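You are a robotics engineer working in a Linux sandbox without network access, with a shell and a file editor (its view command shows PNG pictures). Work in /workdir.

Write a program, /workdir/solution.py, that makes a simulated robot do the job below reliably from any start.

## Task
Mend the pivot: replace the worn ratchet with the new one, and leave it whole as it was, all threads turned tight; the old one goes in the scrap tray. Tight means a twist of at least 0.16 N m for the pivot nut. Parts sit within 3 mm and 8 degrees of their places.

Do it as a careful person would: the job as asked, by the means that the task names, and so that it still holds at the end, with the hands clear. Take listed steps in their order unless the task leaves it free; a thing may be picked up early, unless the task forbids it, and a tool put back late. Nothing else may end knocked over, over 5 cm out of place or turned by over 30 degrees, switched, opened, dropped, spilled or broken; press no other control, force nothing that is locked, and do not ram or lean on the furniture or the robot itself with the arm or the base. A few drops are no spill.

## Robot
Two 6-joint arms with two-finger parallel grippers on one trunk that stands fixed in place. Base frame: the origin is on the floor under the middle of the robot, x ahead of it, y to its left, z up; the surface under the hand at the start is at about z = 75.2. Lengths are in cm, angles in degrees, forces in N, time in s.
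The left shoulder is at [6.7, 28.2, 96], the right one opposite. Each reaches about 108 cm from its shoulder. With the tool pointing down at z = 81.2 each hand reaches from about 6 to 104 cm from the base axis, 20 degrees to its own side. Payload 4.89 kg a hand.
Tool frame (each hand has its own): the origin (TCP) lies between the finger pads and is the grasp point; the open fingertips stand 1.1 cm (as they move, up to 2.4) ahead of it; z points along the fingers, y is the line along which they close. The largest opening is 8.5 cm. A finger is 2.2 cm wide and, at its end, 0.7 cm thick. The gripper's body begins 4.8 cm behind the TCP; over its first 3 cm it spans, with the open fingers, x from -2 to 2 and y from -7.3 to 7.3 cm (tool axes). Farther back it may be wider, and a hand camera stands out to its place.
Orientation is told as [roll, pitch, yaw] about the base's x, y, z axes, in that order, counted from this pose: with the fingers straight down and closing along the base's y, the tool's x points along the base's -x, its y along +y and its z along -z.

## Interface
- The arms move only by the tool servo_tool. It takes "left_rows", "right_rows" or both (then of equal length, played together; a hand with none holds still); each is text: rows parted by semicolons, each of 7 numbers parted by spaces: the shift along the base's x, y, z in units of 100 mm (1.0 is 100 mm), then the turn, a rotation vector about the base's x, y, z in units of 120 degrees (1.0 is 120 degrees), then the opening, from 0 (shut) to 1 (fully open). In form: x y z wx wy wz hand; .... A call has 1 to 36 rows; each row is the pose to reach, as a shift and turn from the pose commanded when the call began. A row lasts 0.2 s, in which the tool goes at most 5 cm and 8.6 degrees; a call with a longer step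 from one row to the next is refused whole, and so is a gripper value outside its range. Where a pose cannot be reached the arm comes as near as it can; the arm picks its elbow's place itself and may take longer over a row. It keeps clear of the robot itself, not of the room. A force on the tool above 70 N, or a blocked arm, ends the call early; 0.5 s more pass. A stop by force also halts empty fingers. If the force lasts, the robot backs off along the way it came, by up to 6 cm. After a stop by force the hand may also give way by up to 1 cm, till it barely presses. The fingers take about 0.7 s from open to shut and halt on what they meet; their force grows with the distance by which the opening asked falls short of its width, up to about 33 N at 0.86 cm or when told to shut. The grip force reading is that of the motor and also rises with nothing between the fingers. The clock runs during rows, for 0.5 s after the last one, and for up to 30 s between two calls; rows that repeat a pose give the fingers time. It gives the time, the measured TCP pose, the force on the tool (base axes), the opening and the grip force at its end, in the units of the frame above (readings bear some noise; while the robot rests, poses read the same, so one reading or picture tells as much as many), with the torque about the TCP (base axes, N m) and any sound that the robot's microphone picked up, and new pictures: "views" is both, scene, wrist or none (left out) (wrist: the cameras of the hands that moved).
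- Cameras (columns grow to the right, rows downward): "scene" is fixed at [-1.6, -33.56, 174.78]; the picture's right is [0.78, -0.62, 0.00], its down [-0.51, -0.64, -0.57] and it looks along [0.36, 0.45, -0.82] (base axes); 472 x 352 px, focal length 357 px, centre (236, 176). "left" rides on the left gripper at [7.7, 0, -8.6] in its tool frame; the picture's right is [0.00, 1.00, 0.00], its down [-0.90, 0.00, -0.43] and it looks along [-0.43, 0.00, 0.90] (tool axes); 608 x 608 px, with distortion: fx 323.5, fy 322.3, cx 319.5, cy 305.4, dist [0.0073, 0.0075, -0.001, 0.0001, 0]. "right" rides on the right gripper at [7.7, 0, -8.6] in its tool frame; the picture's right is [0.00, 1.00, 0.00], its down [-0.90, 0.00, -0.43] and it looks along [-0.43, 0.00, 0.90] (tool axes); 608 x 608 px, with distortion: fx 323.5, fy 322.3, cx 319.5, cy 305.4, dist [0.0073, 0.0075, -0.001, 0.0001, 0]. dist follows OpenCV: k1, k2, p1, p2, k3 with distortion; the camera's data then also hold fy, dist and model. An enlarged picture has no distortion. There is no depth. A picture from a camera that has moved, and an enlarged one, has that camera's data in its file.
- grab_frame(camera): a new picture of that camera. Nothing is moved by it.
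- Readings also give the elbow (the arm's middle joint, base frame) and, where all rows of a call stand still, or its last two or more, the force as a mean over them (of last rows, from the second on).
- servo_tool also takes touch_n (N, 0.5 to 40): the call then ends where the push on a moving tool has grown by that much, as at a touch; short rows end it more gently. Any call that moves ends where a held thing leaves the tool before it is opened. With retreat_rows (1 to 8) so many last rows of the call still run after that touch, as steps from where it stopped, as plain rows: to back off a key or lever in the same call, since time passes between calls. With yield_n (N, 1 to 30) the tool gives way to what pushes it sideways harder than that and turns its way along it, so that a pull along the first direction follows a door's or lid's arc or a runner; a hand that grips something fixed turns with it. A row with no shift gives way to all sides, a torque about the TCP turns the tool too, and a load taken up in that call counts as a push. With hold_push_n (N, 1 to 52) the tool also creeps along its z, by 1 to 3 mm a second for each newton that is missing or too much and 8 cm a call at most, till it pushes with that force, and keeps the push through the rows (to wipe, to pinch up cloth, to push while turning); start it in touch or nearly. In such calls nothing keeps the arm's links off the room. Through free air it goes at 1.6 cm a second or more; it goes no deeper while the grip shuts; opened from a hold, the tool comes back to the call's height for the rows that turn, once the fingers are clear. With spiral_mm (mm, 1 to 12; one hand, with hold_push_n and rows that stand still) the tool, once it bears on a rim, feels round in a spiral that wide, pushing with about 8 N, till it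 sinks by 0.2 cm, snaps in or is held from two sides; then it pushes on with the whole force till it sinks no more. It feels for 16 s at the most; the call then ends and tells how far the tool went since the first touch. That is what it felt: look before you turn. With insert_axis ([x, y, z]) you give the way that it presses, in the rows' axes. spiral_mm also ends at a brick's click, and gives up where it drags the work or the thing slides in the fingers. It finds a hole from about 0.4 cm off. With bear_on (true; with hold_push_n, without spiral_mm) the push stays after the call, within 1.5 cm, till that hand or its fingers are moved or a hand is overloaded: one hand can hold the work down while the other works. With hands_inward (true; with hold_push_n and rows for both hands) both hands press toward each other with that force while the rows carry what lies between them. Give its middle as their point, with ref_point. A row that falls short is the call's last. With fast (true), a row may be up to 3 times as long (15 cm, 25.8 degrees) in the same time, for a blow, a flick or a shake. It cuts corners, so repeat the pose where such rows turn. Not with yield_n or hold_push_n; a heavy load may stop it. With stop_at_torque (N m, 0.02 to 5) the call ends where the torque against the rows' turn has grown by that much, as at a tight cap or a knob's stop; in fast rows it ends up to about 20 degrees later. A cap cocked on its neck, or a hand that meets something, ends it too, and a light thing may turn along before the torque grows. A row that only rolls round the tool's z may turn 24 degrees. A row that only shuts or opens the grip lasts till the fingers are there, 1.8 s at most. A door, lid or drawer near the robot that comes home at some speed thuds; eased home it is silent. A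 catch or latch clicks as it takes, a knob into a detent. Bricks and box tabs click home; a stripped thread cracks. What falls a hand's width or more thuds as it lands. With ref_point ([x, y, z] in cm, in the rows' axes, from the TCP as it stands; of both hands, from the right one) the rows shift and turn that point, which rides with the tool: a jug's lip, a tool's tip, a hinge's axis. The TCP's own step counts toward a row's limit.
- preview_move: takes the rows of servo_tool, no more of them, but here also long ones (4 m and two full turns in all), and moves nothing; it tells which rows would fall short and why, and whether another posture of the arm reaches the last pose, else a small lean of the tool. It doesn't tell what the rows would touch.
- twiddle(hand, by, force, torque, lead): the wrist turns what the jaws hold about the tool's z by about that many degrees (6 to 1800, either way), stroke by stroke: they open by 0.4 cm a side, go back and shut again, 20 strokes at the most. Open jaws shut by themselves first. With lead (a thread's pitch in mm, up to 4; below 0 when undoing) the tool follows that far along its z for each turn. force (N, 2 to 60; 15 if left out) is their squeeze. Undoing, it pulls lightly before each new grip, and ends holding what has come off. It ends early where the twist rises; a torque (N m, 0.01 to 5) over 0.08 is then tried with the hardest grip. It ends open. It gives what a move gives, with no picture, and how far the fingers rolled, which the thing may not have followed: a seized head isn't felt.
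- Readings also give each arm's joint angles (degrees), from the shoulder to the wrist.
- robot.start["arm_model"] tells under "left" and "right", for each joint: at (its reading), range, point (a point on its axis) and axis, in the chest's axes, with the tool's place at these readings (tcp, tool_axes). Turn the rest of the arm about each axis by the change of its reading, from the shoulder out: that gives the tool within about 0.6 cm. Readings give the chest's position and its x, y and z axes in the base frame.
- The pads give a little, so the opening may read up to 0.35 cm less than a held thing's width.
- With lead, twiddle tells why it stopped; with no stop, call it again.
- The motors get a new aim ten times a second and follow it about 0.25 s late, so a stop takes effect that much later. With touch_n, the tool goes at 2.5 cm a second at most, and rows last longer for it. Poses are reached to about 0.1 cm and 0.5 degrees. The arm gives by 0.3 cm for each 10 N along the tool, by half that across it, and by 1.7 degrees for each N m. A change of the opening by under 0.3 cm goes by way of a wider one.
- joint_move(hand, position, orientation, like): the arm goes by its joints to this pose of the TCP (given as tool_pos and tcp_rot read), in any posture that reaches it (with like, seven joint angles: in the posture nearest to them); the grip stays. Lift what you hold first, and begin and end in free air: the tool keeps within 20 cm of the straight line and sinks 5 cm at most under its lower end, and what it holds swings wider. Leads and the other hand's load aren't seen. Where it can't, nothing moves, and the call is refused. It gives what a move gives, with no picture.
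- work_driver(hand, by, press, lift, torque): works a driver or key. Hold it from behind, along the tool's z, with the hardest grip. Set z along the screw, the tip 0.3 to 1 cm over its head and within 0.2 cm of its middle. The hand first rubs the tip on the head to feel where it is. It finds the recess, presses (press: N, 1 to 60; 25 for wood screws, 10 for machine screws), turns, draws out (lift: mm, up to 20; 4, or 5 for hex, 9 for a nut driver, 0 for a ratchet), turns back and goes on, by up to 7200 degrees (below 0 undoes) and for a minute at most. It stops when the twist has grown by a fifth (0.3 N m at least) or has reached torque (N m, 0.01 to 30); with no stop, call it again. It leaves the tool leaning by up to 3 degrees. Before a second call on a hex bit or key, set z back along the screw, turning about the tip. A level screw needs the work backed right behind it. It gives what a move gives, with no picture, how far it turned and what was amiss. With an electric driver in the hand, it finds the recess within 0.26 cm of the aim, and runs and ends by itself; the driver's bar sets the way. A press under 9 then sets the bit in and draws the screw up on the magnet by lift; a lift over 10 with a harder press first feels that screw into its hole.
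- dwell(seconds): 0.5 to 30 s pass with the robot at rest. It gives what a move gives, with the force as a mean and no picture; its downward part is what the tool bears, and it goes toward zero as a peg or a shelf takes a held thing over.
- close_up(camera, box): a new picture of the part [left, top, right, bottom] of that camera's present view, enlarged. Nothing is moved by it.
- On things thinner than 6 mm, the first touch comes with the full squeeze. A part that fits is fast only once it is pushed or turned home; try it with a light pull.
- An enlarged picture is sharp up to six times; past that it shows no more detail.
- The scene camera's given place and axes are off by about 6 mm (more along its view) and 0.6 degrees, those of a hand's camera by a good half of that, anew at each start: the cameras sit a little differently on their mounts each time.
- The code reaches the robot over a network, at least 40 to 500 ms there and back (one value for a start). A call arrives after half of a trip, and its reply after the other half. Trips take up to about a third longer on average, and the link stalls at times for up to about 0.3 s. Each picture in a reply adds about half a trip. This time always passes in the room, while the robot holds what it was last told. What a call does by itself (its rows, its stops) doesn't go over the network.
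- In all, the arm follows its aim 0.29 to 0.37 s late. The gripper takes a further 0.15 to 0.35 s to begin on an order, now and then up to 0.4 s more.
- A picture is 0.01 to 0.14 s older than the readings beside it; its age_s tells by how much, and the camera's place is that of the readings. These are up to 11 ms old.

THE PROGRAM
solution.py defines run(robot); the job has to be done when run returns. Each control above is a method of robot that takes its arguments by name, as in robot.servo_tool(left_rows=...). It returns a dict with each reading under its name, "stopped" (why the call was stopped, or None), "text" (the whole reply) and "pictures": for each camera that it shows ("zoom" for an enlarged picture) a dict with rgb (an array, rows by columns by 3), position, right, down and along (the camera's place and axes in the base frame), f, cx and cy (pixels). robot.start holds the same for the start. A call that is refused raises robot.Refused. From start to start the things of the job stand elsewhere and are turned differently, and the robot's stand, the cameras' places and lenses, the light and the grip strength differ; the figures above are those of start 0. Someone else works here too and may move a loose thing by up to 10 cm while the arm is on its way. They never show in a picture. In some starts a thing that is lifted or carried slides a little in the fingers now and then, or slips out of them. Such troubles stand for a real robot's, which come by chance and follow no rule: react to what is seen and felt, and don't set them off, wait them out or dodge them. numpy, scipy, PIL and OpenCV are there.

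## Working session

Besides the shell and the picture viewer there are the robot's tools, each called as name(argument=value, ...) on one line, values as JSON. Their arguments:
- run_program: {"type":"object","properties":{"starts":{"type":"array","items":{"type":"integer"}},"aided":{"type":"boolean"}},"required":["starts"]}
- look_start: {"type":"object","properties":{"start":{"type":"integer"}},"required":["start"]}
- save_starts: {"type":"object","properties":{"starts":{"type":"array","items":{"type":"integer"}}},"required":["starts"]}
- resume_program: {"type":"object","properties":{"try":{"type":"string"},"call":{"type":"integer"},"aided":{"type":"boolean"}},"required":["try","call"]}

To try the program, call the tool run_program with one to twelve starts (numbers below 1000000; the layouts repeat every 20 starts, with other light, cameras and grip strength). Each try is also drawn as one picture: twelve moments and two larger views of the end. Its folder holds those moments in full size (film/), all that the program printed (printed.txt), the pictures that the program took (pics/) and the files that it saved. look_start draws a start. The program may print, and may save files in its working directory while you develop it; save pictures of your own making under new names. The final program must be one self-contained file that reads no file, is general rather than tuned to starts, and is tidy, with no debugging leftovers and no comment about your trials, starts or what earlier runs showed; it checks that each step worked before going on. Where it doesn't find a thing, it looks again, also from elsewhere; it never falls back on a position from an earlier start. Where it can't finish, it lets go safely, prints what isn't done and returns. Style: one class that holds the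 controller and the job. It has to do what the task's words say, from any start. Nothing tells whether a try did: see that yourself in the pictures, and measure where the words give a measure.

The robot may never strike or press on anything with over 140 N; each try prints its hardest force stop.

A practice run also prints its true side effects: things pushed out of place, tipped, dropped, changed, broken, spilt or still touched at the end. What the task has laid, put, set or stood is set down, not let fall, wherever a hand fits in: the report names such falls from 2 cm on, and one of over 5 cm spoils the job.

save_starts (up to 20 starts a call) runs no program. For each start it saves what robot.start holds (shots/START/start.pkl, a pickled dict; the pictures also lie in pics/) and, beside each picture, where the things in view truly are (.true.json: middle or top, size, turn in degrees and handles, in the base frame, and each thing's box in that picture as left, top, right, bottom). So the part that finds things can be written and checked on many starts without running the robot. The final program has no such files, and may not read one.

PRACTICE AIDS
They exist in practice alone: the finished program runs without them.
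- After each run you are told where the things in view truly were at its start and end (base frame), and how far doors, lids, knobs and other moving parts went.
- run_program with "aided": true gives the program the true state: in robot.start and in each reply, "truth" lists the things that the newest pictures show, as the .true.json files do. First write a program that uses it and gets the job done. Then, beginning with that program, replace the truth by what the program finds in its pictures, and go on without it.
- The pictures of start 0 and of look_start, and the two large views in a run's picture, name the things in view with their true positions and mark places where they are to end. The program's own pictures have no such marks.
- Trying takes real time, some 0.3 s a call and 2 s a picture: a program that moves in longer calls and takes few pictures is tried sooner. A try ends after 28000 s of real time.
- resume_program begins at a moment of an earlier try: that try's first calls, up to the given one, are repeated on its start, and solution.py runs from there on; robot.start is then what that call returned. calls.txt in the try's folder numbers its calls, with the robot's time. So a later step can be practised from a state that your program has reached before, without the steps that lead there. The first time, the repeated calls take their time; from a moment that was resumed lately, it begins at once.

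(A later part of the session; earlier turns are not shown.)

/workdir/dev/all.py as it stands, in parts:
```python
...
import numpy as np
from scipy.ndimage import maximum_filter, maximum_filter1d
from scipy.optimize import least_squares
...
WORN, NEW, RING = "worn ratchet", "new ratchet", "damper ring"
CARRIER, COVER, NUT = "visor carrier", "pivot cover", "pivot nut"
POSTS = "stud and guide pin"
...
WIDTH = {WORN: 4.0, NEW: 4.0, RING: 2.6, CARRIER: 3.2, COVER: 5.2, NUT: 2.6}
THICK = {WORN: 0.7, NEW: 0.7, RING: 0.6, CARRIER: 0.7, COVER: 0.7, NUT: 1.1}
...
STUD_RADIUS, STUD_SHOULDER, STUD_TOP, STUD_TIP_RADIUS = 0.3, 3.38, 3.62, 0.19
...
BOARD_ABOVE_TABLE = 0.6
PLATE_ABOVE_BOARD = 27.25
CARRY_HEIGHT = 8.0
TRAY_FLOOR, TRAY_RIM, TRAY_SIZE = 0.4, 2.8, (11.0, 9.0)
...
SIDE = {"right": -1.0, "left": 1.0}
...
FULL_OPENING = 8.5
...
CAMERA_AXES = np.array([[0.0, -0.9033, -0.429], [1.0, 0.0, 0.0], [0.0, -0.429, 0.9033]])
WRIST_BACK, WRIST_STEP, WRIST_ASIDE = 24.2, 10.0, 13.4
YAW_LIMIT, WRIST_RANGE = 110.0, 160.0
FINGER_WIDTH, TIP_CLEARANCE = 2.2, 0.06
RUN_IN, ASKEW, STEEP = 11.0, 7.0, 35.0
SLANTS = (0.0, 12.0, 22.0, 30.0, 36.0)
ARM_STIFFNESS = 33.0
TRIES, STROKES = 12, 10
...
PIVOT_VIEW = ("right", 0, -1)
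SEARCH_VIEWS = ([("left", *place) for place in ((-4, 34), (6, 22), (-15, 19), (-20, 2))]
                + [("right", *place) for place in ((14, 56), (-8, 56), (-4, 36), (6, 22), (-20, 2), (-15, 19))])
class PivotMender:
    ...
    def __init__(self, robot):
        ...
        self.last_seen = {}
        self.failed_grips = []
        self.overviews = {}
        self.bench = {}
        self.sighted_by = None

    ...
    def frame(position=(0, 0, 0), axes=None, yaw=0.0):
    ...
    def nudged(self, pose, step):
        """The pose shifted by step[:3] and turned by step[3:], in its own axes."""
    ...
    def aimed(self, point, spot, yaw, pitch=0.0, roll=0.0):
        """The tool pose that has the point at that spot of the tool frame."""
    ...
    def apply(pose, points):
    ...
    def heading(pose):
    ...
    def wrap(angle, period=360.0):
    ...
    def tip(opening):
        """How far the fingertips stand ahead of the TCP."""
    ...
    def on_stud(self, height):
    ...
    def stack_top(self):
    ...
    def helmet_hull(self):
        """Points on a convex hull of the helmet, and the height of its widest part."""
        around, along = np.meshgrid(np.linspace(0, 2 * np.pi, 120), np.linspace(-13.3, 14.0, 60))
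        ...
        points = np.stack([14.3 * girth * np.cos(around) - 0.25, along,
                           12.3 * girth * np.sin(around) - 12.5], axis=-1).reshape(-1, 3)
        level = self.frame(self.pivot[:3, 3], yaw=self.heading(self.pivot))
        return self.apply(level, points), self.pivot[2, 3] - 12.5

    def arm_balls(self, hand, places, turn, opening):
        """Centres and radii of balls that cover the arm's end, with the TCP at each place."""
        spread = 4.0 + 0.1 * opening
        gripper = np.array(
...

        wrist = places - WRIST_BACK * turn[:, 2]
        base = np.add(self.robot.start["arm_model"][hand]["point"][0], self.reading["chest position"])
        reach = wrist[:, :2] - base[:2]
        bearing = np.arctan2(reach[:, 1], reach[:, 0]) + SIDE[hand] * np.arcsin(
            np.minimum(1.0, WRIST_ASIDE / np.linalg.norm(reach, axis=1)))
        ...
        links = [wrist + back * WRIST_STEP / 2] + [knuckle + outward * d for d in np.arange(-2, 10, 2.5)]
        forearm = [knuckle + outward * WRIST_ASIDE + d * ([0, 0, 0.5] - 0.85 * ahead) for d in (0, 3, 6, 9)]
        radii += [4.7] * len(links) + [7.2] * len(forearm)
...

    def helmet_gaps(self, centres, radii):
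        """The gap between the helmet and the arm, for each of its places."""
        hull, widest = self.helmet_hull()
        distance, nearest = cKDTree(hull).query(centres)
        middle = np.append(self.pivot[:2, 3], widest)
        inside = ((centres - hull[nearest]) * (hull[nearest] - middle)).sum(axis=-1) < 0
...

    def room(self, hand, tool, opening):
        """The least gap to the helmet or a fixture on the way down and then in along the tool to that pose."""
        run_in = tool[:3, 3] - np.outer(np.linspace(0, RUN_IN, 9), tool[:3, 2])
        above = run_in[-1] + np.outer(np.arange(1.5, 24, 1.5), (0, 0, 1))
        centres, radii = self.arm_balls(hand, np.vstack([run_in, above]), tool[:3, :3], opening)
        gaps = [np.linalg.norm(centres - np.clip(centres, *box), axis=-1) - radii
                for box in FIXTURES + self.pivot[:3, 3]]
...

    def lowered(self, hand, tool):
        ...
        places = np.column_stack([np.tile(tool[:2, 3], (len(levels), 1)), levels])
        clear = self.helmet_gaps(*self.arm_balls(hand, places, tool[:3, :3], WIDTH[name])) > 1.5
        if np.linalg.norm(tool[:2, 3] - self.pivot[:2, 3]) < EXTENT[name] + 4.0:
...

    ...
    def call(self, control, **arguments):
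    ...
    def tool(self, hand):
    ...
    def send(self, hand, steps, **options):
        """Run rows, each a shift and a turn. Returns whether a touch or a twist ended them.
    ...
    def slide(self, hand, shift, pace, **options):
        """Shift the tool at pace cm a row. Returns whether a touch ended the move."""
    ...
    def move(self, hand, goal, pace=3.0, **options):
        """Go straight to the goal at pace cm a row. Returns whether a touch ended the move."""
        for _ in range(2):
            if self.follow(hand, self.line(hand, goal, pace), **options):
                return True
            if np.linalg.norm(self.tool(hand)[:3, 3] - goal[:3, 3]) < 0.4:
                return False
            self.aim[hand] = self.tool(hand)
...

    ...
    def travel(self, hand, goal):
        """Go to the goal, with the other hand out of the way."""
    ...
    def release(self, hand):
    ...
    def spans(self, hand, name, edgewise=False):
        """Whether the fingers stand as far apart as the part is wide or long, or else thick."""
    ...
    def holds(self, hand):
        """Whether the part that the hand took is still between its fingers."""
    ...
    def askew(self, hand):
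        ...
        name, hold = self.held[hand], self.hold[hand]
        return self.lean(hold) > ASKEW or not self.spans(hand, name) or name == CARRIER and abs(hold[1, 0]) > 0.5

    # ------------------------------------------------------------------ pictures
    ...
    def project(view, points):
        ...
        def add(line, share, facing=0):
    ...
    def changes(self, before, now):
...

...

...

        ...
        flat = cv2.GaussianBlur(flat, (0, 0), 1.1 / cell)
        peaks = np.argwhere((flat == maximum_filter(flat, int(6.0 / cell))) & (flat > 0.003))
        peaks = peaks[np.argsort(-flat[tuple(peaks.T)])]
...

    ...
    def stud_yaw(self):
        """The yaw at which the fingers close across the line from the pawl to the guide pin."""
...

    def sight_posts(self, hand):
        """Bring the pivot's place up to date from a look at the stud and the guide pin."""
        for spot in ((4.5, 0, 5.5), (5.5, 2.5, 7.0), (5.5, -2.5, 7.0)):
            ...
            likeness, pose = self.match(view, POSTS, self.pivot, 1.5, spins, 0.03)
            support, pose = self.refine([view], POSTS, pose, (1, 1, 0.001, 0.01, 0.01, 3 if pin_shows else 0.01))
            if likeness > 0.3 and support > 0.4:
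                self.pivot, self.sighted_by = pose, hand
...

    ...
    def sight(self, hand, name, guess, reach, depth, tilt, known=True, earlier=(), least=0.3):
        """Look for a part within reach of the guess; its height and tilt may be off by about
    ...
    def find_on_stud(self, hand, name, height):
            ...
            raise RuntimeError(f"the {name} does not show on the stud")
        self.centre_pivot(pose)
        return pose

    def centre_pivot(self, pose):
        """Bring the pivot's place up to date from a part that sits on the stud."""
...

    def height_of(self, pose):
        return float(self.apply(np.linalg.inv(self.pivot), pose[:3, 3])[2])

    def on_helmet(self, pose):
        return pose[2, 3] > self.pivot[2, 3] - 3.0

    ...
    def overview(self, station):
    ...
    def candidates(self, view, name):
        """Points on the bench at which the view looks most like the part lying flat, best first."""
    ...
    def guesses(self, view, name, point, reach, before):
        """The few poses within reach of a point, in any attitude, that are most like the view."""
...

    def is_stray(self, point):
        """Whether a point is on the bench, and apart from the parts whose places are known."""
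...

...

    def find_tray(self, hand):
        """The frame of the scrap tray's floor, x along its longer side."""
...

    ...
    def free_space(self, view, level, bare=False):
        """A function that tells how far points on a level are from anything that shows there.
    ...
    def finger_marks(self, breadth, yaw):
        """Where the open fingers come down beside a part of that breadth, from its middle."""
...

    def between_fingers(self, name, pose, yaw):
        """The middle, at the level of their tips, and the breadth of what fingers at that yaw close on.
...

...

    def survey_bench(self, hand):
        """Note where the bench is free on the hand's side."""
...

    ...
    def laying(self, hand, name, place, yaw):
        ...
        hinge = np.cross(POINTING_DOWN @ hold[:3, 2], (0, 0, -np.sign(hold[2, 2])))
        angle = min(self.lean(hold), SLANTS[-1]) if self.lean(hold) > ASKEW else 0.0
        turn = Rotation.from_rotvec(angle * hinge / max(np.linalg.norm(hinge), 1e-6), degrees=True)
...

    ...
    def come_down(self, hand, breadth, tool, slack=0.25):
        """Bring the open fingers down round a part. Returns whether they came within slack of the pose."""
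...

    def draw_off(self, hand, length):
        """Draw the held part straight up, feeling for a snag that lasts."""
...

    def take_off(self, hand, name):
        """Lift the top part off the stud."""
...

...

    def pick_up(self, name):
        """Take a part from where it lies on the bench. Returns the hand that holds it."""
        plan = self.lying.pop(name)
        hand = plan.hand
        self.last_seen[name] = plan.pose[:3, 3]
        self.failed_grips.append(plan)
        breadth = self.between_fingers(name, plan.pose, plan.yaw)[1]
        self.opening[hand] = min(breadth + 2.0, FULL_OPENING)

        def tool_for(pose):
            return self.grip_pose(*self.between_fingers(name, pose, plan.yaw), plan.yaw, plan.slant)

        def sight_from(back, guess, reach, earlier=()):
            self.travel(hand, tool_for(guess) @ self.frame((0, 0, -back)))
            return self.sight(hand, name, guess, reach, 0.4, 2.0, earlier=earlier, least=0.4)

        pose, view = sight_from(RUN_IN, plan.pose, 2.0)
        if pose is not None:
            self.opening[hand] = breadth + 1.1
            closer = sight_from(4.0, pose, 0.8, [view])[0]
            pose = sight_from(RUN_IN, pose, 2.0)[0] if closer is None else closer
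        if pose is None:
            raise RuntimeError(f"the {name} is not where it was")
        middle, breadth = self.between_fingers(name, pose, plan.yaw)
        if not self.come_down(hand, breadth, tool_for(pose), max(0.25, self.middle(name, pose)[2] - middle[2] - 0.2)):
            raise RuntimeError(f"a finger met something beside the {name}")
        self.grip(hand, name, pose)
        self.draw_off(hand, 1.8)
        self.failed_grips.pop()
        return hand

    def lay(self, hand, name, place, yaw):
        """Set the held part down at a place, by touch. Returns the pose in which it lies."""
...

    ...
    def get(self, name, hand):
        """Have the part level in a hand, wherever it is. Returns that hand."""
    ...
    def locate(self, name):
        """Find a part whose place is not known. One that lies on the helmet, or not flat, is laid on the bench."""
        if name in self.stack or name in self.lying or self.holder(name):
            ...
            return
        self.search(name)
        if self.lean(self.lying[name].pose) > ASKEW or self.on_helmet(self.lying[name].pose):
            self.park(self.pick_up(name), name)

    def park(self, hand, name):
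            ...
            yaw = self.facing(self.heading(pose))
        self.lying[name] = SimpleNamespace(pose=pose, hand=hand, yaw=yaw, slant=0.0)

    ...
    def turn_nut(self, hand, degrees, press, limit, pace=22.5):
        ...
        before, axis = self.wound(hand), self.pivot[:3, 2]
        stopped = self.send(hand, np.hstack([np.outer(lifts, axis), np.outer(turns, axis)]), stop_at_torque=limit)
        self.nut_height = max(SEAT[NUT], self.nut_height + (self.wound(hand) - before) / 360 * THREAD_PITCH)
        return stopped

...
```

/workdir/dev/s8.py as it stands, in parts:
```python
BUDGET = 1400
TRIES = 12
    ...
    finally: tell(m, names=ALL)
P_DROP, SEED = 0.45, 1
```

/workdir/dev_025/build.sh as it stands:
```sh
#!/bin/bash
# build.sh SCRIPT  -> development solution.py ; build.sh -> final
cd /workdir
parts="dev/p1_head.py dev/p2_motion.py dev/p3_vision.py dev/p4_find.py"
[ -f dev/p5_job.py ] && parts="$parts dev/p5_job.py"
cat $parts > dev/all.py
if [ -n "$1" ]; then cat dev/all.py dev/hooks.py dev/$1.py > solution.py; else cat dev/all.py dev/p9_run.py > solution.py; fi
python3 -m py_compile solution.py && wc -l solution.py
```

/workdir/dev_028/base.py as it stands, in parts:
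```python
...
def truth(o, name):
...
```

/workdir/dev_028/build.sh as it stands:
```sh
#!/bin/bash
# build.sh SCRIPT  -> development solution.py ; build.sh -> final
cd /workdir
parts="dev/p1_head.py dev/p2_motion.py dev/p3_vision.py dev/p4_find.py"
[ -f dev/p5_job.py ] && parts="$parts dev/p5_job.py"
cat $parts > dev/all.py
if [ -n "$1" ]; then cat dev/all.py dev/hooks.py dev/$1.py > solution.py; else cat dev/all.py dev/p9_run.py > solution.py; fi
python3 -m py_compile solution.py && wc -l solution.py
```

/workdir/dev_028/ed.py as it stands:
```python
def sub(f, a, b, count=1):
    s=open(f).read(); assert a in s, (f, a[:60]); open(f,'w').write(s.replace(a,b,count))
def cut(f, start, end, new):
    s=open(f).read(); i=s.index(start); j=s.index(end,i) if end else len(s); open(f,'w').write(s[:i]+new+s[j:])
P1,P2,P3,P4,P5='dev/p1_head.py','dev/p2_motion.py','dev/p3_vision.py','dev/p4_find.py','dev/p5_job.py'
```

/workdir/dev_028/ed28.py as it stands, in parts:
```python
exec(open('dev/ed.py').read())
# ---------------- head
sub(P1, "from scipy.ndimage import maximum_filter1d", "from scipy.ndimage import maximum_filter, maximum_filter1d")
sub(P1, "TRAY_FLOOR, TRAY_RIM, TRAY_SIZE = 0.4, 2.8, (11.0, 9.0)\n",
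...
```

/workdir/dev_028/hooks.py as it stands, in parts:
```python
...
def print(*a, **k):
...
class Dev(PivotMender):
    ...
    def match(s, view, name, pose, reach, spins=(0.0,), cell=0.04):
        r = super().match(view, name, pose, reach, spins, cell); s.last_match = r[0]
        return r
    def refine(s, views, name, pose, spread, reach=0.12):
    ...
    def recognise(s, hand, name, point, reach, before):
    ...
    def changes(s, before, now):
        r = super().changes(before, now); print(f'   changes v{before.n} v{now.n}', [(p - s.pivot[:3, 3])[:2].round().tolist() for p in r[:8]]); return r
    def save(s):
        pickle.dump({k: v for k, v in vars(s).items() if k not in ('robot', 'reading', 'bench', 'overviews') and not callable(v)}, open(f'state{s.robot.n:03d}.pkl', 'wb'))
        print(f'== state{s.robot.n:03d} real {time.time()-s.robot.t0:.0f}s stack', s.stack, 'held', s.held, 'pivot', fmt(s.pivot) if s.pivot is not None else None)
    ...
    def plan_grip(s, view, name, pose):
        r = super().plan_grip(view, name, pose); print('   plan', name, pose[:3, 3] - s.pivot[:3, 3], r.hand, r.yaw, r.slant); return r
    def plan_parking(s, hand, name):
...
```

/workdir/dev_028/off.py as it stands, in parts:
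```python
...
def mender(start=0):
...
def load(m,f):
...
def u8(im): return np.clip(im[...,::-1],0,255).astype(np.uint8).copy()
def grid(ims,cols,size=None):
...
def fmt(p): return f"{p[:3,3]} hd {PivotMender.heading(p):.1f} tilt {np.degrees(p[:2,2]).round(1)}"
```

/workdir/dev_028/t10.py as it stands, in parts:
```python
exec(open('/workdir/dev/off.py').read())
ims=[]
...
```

```bash
cd /workdir; cat > dev/ed32.py <<'EOF'
exec(open('dev/ed.py').read())
# ---- constants
sub(P1, "PLATE_ABOVE_BOARD = 27.25\n", "PLATE_ABOVE_BOARD, PLATE_ABOVE_CENTRE = 27.25, 12.5\n")
sub(P1, "WRIST_BACK, WRIST_STEP, WRIST_ASIDE = 24.2, 10.0, 13.4\n", "WRIST_BACK, WRIST_STEP, WRIST_ASIDE, LEAST_FOLD = 24.2, 10.0, 13.4, 15.6\n")
sub(P1, "SLANTS = (0.0, 12.0, 22.0, 30.0, 36.0)\n", "MOST_SLANT = 36.0\nSLANTS = MOST_SLANT * np.array([0, 0.33, -0.33, 0.6, -0.6, 0.83, -0.83, 1, -1])\nSHIFTS = (0.0, 0.7, -0.7)\nPART_LOAD = 1.3\n")
sub(P1, "        self.failed_grips = []\n", "        self.failed_grips = []\n        self.false_finds = []\n")
sub(P1, "12.3 * girth * np.sin(around) - 12.5], axis=-1)", "12.3 * girth * np.sin(around) - PLATE_ABOVE_CENTRE], axis=-1)")
sub(P1, "return self.apply(level, points), self.pivot[2, 3] - 12.5", "return self.apply(level, points)")
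sub(P1, '"""Points on a convex hull of the helmet, and the height of its widest part."""', '"""Points on a convex hull of the helmet."""')
sub(P1, "        hull, widest = self.helmet_hull()\n", "        hull = self.helmet_hull()\n")
sub(P1, "middle = np.append(self.pivot[:2, 3], widest)", "middle = self.pivot[:3, 3] - (0, 0, PLATE_ABOVE_CENTRE)")
sub(P1, '''    def arm_balls(self, hand, places, turn, opening):
        """Centres and radii of balls that cover the arm's end, with the TCP at each place."""
''', '''    def shoulder(self, hand):
        return np.add(self.robot.start["arm_model"][hand]["point"][0], self.reading["chest position"])

    def arm_balls(self, hand, places, turn, opening):
        """Centres and radii of balls that cover the arm's end, with the TCP at each place.
        The last ball is at the end of the forearm."""
''')
sub(P1, '''        base = np.add(self.robot.start["arm_model"][hand]["point"][0], self.reading["chest position"])
        reach = wrist[:, :2] - base[:2]
''', '''        reach = wrist[:, :2] - self.shoulder(hand)[:2]
''')
sub(P1, "for d in (0, 3, 6, 9)]", "for d in (9, 6, 3, 0)]")
sub(P1, '''        """The least gap to the helmet or a fixture on the way down and then in along the tool to that pose."""
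''', '''        """The least gap to the helmet or a fixture on the way down and then in along the tool to that pose.
        There is none where the elbow cannot fold so far."""
''')
sub(P1, '''        gaps = [np.linalg.norm(centres - np.clip''', '''        if np.linalg.norm(centres[-1] - self.shoulder(hand), axis=1).min() < LEAST_FOLD:
            return -np.inf
        gaps = [np.linalg.norm(centres - np.clip''')
sub(P1, "tool[:3, :3], WIDTH[name])) > 1.5", "tool[:3, :3], WIDTH[name])) > 3.0")
# ---- askew
sub(P2, '''        return self.lean(hold) > ASKEW or not self.spans(hand, name) or name == CARRIER and abs(hold[1, 0]) > 0.5
''', '''        return (self.lean(hold) > ASKEW or not self.spans(hand, name)
                or name == CARRIER and abs(hold[1, 0]) > 0.5 or name == NUT and abs(hold[0, 3]) > 0.45)
''')
# ---- changes: no doubles
cut(P3, "        peaks = np.argwhere((flat == maximum_filter(", None, '''        peaks = []
        while len(peaks) < 8 and flat.max() > 0.003:
            row, column = np.unravel_index(flat.argmax(), flat.shape)
            peaks.append(origin + (column * cell - half, row * cell - half, 0))
            cv2.circle(flat, (int(column), int(row)), int(4.0 / cell), 0.0, cv2.FILLED)
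        return peaks
''')
sub(P1, "from scipy.ndimage import maximum_filter, maximum_filter1d", "from scipy.ndimage import maximum_filter1d")
# ---- rolling helmet
sub(P4, '''            support, pose = self.refine([view], POSTS, pose, (1, 1, 0.001, 0.01, 0.01, 3 if pin_shows else 0.01))
''', '''            for _ in range(2):
                support, pose = self.refine([view], POSTS, pose, (1, 1, 0.001, 0.01, 0.01, 3 if pin_shows else 0.01))
                turned = self.pivot @ self.frame(yaw=self.heading(pose) - self.heading(self.pivot))
                pose = self.rolled(turned, self.apply(pose, (0, 0, STUD_TOP)))
''')
sub(P4, "    def sight_posts(self, hand):\n", '''    def rolled(self, pivot, point):
        """The pivot's frame once the helmet has rolled in its cradle, so that the stud runs through the point."""
        centre = self.frame((0, 0, -PLATE_ABOVE_CENTRE))
        x, y, z = self.apply(np.linalg.inv(pivot @ centre), point)
        return self.nudged(pivot @ centre, np.degrees([0, 0, 0, -y, x, 0]) / z) @ np.linalg.inv(centre)

    def sight_posts(self, hand):
''')
sub(P4, "        self.centre_pivot(pose)\n", "        self.pivot = self.rolled(self.pivot, self.middle(name, pose))\n")
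cut(P4, "    def centre_pivot(", "    def height_of(", "")
sub(P4, "return pose[2, 3] > self.pivot[2, 3] - 3.0", "return pose[2, 3] > self.pivot[2, 3] - PLATE_ABOVE_CENTRE")
# ---- search
cut(P4, "    def is_stray(", "    def find_tray(", '''    def lies_at(self, point):
        """The middles of the parts that are known to lie under or at a point."""
        return [self.middle(name, plan.pose) for name, plan in self.lying.items()
                if np.linalg.norm(point[:2] - plan.pose[:2, 3]) < WIDTH[name] / 2]

    def first_hit(self, view, point):
        """Where the ray from the camera to a point on the bench meets the helmet, or else the point."""
        ray = np.linspace(view.camera[:3, 3], point, 100)
        hidden = self.helmet_gaps(ray[None], 0.0) < -0.5
        return ray[hidden.argmax() - 2] if hidden.any() else point

    def spots(self, name, station, view, before):
        """Where a view suggests that a part may be, the likeliest first, and how far from there."""
        if station == PIVOT_VIEW:
            return [self.on_stud(self.stack_top() + 0.5)[:3, 3]], 5.0
        if before is None:
            spots = [spot for spot in self.candidates(view, name) if not self.lies_at(spot)][:4]
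        else:
            spots = sorted((self.first_hit(view, spot) for spot in self.changes(before, view)),
                           key=lambda spot: bool(self.lies_at(spot)))
        return [spot + (0, 0, 0.5) for spot in spots if abs(spot[0] - self.pivot[0, 3]) < 30.0], WIDTH[name] / 2 + 2.0

    def search(self, name):
        """Look all over the bench and round the pivot for a part, first where it was last."""
        last = self.last_seen.get(name, self.pivot[:3, 3] + (-15, -19, 0))[:2] - self.pivot[:2, 3]
        stations = sorted(SEARCH_VIEWS + [PIVOT_VIEW],
                          key=lambda at: np.linalg.norm(last - (at[1], SIDE[at[0]] * at[2])))
        for earlier, station in product((self.overviews, {}) if name in self.last_seen else ({},), stations):
            view, before = self.overview(station), earlier.get(station)
            spots, reach = self.spots(name, station, view, before)
            for spot in spots:
                pose = self.recognise(station[0], name, spot, reach, before)
                if pose is None or any(np.linalg.norm(pose[:3, 3] - place) < 1.0 for place in self.false_finds):
                    continue
                if all(self.middle(name, pose)[2] > middle[2] + 0.3 for middle in self.lies_at(pose[:3, 3])):
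                    self.last_seen[name] = pose[:3, 3]
                    return self.plan_grip(view, name, pose)
        self.false_finds.clear()
        raise RuntimeError(f"the {name} is nowhere to be seen")

''')
# ---- grips
cut(P4, "    def between_fingers(", "    def survey_bench(", '''    def between_fingers(self, name, grip):
        """The middle, at the level of their tips, and the breadth of what the fingers close on."""
        body, middle = self.body(name, grip.pose), self.middle(name, grip.pose)
        level = grip.pose[2, 3] if self.lean(grip.pose) < ASKEW else max(body[:, 2].min(), middle[2] - 1.0)
        fingers = self.frame((*middle[:2], level), yaw=grip.yaw)
        along, across, up = self.apply(np.linalg.inv(fingers), body).T
        across = across[(np.abs(along - grip.shift) < FINGER_WIDTH / 2 + 0.15) & (up > -0.1)]
        if len(across) == 0:
            return middle, WIDTH[name]
        return self.apply(fingers, (grip.shift, (across.max() + across.min()) / 2, 0)), np.ptp(across) + 0.05

    def grip_pose(self, middle, breadth, yaw, slant):
        """The tool pose that takes a part from the bench, leaning by slant toward its camera."""
        side = np.copysign(1.0, slant)
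        inward = side * FINGER_WIDTH / 2 - slant / MOST_SLANT
        corner = self.apply(self.frame(middle, yaw=yaw), (-inward, 0, TIP_CLEARANCE))
        return self.aimed(corner, (side * FINGER_WIDTH / 2, 0, self.tip(breadth)), yaw, -slant)

    def awkwardness(self, name, grip):
        """How ill a grip suits a part. A flat one is best taken as it will go on the stud. On one that leans,
        the fingers should close along its level diameter, lean its way and keep to its low side."""
        pose, lean = grip.pose, self.lean(grip.pose)
        downhill, sideways, upright = self.frame(yaw=grip.yaw)[:3, :3].T @ pose[:3, 2]
        slant = -np.degrees(np.arctan2(downhill, upright)) * (ASKEW < lean < 65.0)
        shift = np.clip(2.0 * downhill, -SHIFTS[1], SHIFTS[1]) * (20.0 < lean < 80.0)
        cost = 0.015 * abs(grip.slant) + 0.02 * abs(grip.slant - slant) + 0.8 * abs(grip.shift - shift)
        if lean > ASKEW:
            skew = 2 * abs(downhill * sideways) + sideways ** 2 * (0.1 + 2 * upright)
            return cost + 2.5 * skew / np.hypot(downhill, sideways)
        crosswise = abs(self.wrap(grip.yaw - self.heading(pose if name == CARRIER else self.pivot), 180))
        if name == CARRIER:
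            return cost + 0.002 * crosswise + 0.6 * (crosswise > 25)
        return cost + 0.002 * crosswise + 0.4 * (abs(self.wrap(crosswise, 90)) > 1)

    def repetition(self, grip):
        """How many grips like this one have failed at that place."""
        return sum(np.exp(-(self.wrap(failed.yaw - grip.yaw, 180) / 20) ** 2 - ((failed.slant - grip.slant) / 30) ** 2
                          - ((failed.shift - grip.shift) / 1.2) ** 2)
                   for failed in self.failed_grips if np.linalg.norm(failed.pose[:2, 3] - grip.pose[:2, 3]) < 1.5)

    def plan_grip(self, view, name, pose):
        """Choose how to take a part where it lies: with which hand, at what yaw and slant,
        and with the fingers shifted how far from its middle."""
        gap = self.free_space(view, pose[2, 3] + THICK[name])
        hands = [hand for hand in SIDE if SIDE[hand] * (pose[1, 3] - self.pivot[1, 3]) > -22.0]
        own = np.degrees(np.arctan2(pose[1, 2], pose[0, 2])) if self.lean(pose) > ASKEW else self.heading(pose)
        yaws = self.wrap(np.append(self.heading(self.pivot) + np.arange(0, 360, 15), own + np.arange(0, 360, 90)))
        options = []
        for yaw, shift, hand, slant in product(yaws[np.abs(yaws) < YAW_LIMIT], SHIFTS, hands, SLANTS):
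            grip = SimpleNamespace(pose=pose, hand=hand, yaw=yaw, slant=slant, shift=shift)
            middle, breadth = self.between_fingers(name, grip)
            crowded = (gap(middle + self.finger_marks(breadth, yaw)) < 0.15).mean()
            cost = (4 * crowded + 2.5 * self.repetition(grip) + self.awkwardness(name, grip)
                    + 0.001 * abs(yaw - self.stud_yaw()) + 0.1 * (hand != self.worker))
            options.append((cost, grip, middle + (0, 0, 3.0 * self.on_helmet(pose)), breadth))
        least, best = np.inf, None
        for cost, grip, middle, breadth in sorted(options, key=lambda option: option[0]):
            if cost < least:
                room = self.room(grip.hand, self.grip_pose(middle, breadth, grip.yaw, grip.slant), breadth + 1.2)
                cost += max(1.5 - room, 0.0)
                if room > -0.3 and cost < least:
                    least, best = cost, grip
        if best is None:
            raise RuntimeError(f"no hand has room to take the {name}")
        return best

''')
sub(P4, "min(self.lean(hold), SLANTS[-1])", "min(self.lean(hold), MOST_SLANT)")
# ---- job
cut(P5, "    def draw_off(", "    def take_off(", '''    def burdened(self, hand):
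        """Whether the hand bears more than the weight of a part."""
        return (-self.reading[f"{hand}_ft_force"][2] > PART_LOAD
                and -self.call("dwell", seconds=1.0)[f"{hand}_ft_force"][2] > PART_LOAD)

    def draw_off(self, hand, length):
        """Draw the held part straight up. One that snags, or brings something along, is put back."""
        name, start = self.held[hand], self.aim[hand]
        goal = self.apply(start, (0, 0, -length))
        if all(self.slide(hand, goal - self.aim[hand][:3, 3], 0.3, touch_n=8.0) for _ in range(2)) or self.burdened(hand):
            self.slide(hand, start[:3, 3] - self.aim[hand][:3, 3], 0.3, touch_n=12.0)
            self.release(hand)
            raise RuntimeError(f"the {name} does not come free")
        if not self.holds(hand):
            raise RuntimeError(f"the {name} slipped from the fingers")

''')
cut(P5, "    def pick_up(", "    def lay(", '''    def pick_up(self, name):
        """Take a part from where it lies on the bench. Returns the hand that holds it."""
        grip = self.lying.pop(name)
        hand = grip.hand
        self.last_seen[name] = grip.pose[:3, 3]
        self.failed_grips.append(grip)

        def sight_from(back, reach, spare, earlier=()):
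            middle, breadth = self.between_fingers(name, grip)
            self.opening[hand] = min(breadth + spare, FULL_OPENING)
            self.travel(hand, self.grip_pose(middle, breadth, grip.yaw, grip.slant) @ self.frame((0, 0, -back)))
            pose, view = self.sight(hand, name, grip.pose, reach, 0.4, 2.0, earlier=earlier, least=0.4)
            if pose is not None:
                grip.pose = pose
                return view
            return None

        far = sight_from(RUN_IN, 2.0, 2.0)
        if not far or not (sight_from(4.0, 0.8, 1.1, [far]) or sight_from(RUN_IN, 2.0, 1.1)):
            self.false_finds.append(self.last_seen[name])
            raise RuntimeError(f"the {name} is not where it was")
        middle, breadth = self.between_fingers(name, grip)
        slack = max(0.25, self.middle(name, grip.pose)[2] - middle[2] - 0.2)
        if not self.come_down(hand, breadth, self.grip_pose(middle, breadth, grip.yaw, grip.slant), slack):
            raise RuntimeError(f"a finger met something beside the {name}")
        self.grip(hand, name, grip.pose)
        self.draw_off(hand, 1.8)
        self.failed_grips.pop()
        return hand

''')
sub(P5, '''        """Find a part whose place is not known. One that lies on the helmet, or not flat, is laid on the bench."""''',
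        '''        """Find a part whose place is not known. One that does not lie flat on the bench is laid there."""''')
sub(P5, '''        self.search(name)
        if self.lean(self.lying[name].pose) > ASKEW or self.on_helmet(self.lying[name].pose):
            self.park(self.pick_up(name), name)
''', '''        grip = self.search(name)
        untidy = self.lean(grip.pose) > ASKEW or self.on_helmet(grip.pose) or self.lies_at(grip.pose[:3, 3])
        self.lying[name] = grip
        if untidy:
            self.park(self.pick_up(name), name)
''')
sub(P5, "hand=hand, yaw=yaw, slant=0.0)", "hand=hand, yaw=yaw, slant=0.0, shift=0.0)")
sub(P5, '''        stopped = self.send(hand, np.hstack([np.outer(lifts, axis), np.outer(turns, axis)]), stop_at_torque=limit)
''', '''        off_centre = self.aim[hand][:3, 0] * (self.hold[hand][0, 3] if self.held[hand] else 0.0)
        orbit = off_centre - Rotation.from_rotvec(np.outer(turns, axis), degrees=True).apply(off_centre)
        steps = np.hstack([np.outer(lifts, axis) + orbit, np.outer(turns, axis)])
        stopped = self.send(hand, steps, stop_at_torque=limit)
''')
H='dev/hooks.py'
sub(H, "r.hand, r.yaw, r.slant); return r", "r.hand, round(r.yaw), round(r.slant), r.shift); return r")
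sub(H, "    def save(s):\n", '''    def search(s, name):
        try: r = super().search(name); s.misses = 0; return r
        except RuntimeError as e:
            s.misses = getattr(s, 'misses', 0) + 1
            if s.misses >= 3: raise ValueError(str(e))
            raise
    def save(s):
''')
EOF
python3 dev/ed32.py && dev/build.sh s8 && python3 - <<'EOF'
exec(open('/workdir/dev/off.py').read())
m=mender(1); st=pickle.load(open('/workdir/runs/029_start5/state071.pkl','rb')); st.pop('last_match',0); vars(m).update(st)
v=load(m,sorted(glob.glob('/workdir/runs/029_start5/v06[6-7].pkl'))[0]); P=m.pivot[:3,3]
def tilted(p,az,tilt,name): return m.frame(P+p,Rotation.from_euler('ZY',[az,tilt],degrees=True).as_matrix())@m.frame((0,0,-THICK[name]/2))
for name,p,az,t in ((NEW,(-16.9,-18.3,-26.3),0,0),(CARRIER,(-18.4,-42.7,-27.7),0,0),(RING,(1.7,-8.7,-2.8),-80,33),(NUT,(6.2,-22.6,-26.8),-90,16),(NUT,(17.2,-5.6,-26.8),0,90),(NEW,(-12.9,-12.3,-27),0,0),(NEW,(-8,-22.1,-25.4),92,60),(RING,(5.1,-9.6,-26),0,90),(RING,(5.1,-9.6,-27),0,0)):
    m.failed_grips=[]; out=[]; t0=time.time()
    for k in range(4):
        try: g=m.plan_grip(v,name,tilted(np.array(p),az,t,name)); out.append((g.hand[0],round(g.yaw),round(g.slant),g.shift)); m.failed_grips.append(g)
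        except RuntimeError as e: out.append(str(e)); break
    print(name,p,t,out,round((time.time()-t0)/len(out),1))
print(fmt(m.rolled(m.pivot,m.apply(m.pivot,(0.3,-0.9,3)))),fmt(m.pivot))
v=load(m,'/workdir/runs/029_start1/v278.pkl'); b=load(m,'/workdir/runs/029_start1/v058.pkl'); print([(m.first_hit(v,s)-m.pivot[:3,3]).round(1) for s in m.changes(b,v)])
EOF
```

```text
1738 solution.py
new ratchet (-16.9, -18.3, -26.3) 0 [('r', 1, 0, 0.0), ('r', 46, 0, 0.0), ('r', -59, 0, 0.0), ('r', 90, 0, 0.0)] 0.9
visor carrier (-18.4, -42.7, -27.7) 0 [('r', 0, -12, 0.0), ('r', -44, -12, 0.0), ('r', 16, -12, 0.0), ('r', 106, 22, 0.0)] 0.5
damper ring (1.7, -8.7, -2.8) 33 [('r', 100, 30, -0.7), ('r', -80, -30, 0.7), ('r', 100, -12, -0.7), ('r', -44, -30, 0.7)] 1.0
pivot nut (6.2, -22.6, -26.8) 16 [('r', 90, 12, 0.0), ('r', -90, -30, 0.0), ('r', 0, 0, 0.0), ('r', 90, 36, 0.0)] 0.3
pivot nut (17.2, -5.6, -26.8) 90 ['no hand has room to take the pivot nut'] 12.6
new ratchet (-12.9, -12.3, -27) 0 [('r', 91, 30, -0.7), ('r', 1, 36, -0.7), ('r', 46, 22, 0.0), ('r', 90, 36, 0.7)] 8.7
new ratchet (-8, -22.1, -25.4) 60 [('r', 92, 0, 0.7), ('r', 91, -12, -0.7), ('r', 92, 36, 0.7), ('r', 2, 0, 0.0)] 0.8
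damper ring (5.1, -9.6, -26) 90 ['no hand has room to take the damper ring'] 14.9
damper ring (5.1, -9.6, -27) 0 ['no hand has room to take the damper ring'] 11.1
[ 48.508  -0.218 103.038] hd 90.8 tilt [4.4 2.1] [ 47.787  -0.468 103.079] hd 90.7 tilt [1.1 0.9]
[array([  0. , -18.8, -27.2]), array([-17.2, -18. , -27.2]), array([  2.2, -22.2, -27.2]), array([ -3.4, -21. , -27.2]), array([  0.2, -14.8, -27.2]), array([  4. , -18.6, -27.2]), array([  0.9, -13.9, -15.2]), array([ -3.6, -17. , -27.2])]
```

```bash
cd /workdir; cat > dev/ed33.py <<'EOF'
exec(open('dev/ed.py').read())
sub(P1, "from scipy.ndimage import maximum_filter1d", "from scipy.ndimage import maximum_filter, maximum_filter1d")
sub(P3, "        peaks = []\n        while len(peaks) < 8", "        flat *= flat == maximum_filter(flat, int(4.0 / cell))\n        peaks = []\n        while len(peaks) < 8")
cut(P1, "SEARCH_VIEWS = (", "\n\nclass ", '''SEARCH_VIEWS = ([("left", *place) for place in ((-4, 34), (6, 22), (-15, 19), (-20, 2))] + [PIVOT_VIEW]
                + [("right", *place) for place in ((14, 56), (-8, 56), (-4, 36), (6, 22), (-20, 2), (-15, 19))])
''')
cut(P4, "    def spots(", "    def search(", '''    def spots(self, name, view, before):
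        """Where a view, by itself or against one from before, suggests that a part may be."""
        if before is None:
            spots = [spot for spot in self.candidates(view, name) if not self.lies_at(spot)][:4]
        else:
            spots = sorted((self.first_hit(view, spot) for spot in self.changes(before, view)),
                           key=lambda spot: bool(self.lies_at(spot)))
        if np.linalg.norm(view.tool[:2, 3] - self.pivot[:2, 3]) < 5.0:
            spots.insert(0, self.on_stud(self.stack_top())[:3, 3])
        return [spot + (0, 0, 0.5) for spot in spots if abs(spot[0] - self.pivot[0, 3]) < 30.0]

''')
sub(P4, '''        stations = sorted(SEARCH_VIEWS + [PIVOT_VIEW],
                          key=lambda at: np.linalg.norm(last - (at[1], SIDE[at[0]] * at[2])))
''', '''        stations = sorted(SEARCH_VIEWS, key=lambda at: np.linalg.norm(last - (at[1], SIDE[at[0]] * at[2])))
''')
sub(P4, '''            spots, reach = self.spots(name, station, view, before)
            for spot in spots:
                pose = self.recognise(station[0], name, spot, reach, before)
''', '''            for spot in self.spots(name, view, before):
                pose = self.recognise(station[0], name, spot, WIDTH[name] / 2 + 2.0, before)
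''')
EOF
python3 dev/ed33.py && sed -i 's/^P_DROP, SEED = 0.45, 1/P_DROP, SEED = 0.45, 2/; s/^BUDGET = 1400/BUDGET = 1000/' dev/s8.py && dev/build.sh s8 && python3 - <<'EOF'
exec(open('/workdir/dev/off.py').read())
m=mender(1)
v=load(m,'/workdir/runs/029_start1/v278.pkl'); b=load(m,'/workdir/runs/029_start1/v058.pkl'); print([(m.first_hit(v,s)-m.pivot[:3,3]).round(1) for s in m.changes(b,v)])
v=load(m,'/workdir/runs/029_start2/v415.pkl'); b=load(m,'/workdir/runs/029_start2/v058.pkl'); print([(m.first_hit(v,s)-m.pivot[:3,3]).round(1) for s in m.changes(b,v)])
v=load(m,'/workdir/runs/029_start1/v261.pkl'); ims=[u8(v.image)]
import copy
b=copy.copy(v); b.image=v.image.copy(); c=np.array(v.truth[RING]['centre']); u=m.project(v,c).astype(int); mask=np.zeros(v.image.shape[:2],np.uint8); cv2.circle(mask,tuple(int(x) for x in u),26,1,-1)
b.image=cv2.inpaint(np.clip(v.image,0,255).astype(np.uint8),mask,3,cv2.INPAINT_TELEA).astype(np.float32)
sp=m.spots(RING,v,b); print([(s-m.pivot[:3,3]).round(1) for s in sp], c-m.pivot[:3,3])
for g in m.guesses(v,RING,sp[1],3.3,b): 
    s,p=m.refine([v],RING,g,(1,1,1,8,8,.01),.25); print(round(s,2),m.middle(RING,p)-c,m.lean(p))
grid(ims,1)
EOF
```

```text
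1737 solution.py
[array([  0. , -18.8, -27.2]), array([-17.2, -18. , -27.2]), array([  0.9, -13.9, -15.2]), array([ -6.4, -13.9, -11.6]), array([ -3. , -42. , -27.2])]
[array([ -2.2, -37.7, -27.2]), array([  2. , -37.7, -27.2]), array([ -7.2, -37.5, -27.2]), array([-16. , -37.3, -27.2]), array([-11.8, -37.3, -27.2]), array([  6. , -37.3, -27.2]), array([  9. , -34.5, -27.2]), array([ -4.6, -34.3, -27.2])]
[array([0. , 0. , 1.2]), array([ 1.7, -8.7, -1.7])] [ 1.757 -8.79  -2.779]
0.85 [ 0.027  0.056 -0.079] 33.245261514438695
0.84 [ 0.026  0.058 -0.058] 33.397038823617294
0.63 [ 0.013  0.05  -0.355] 10.137221383851081
0.72 [ 0.094 -0.232  0.228] 44.205775894676506
0.68 [ 0.041  0.102 -0.012] 16.259461269136064
```

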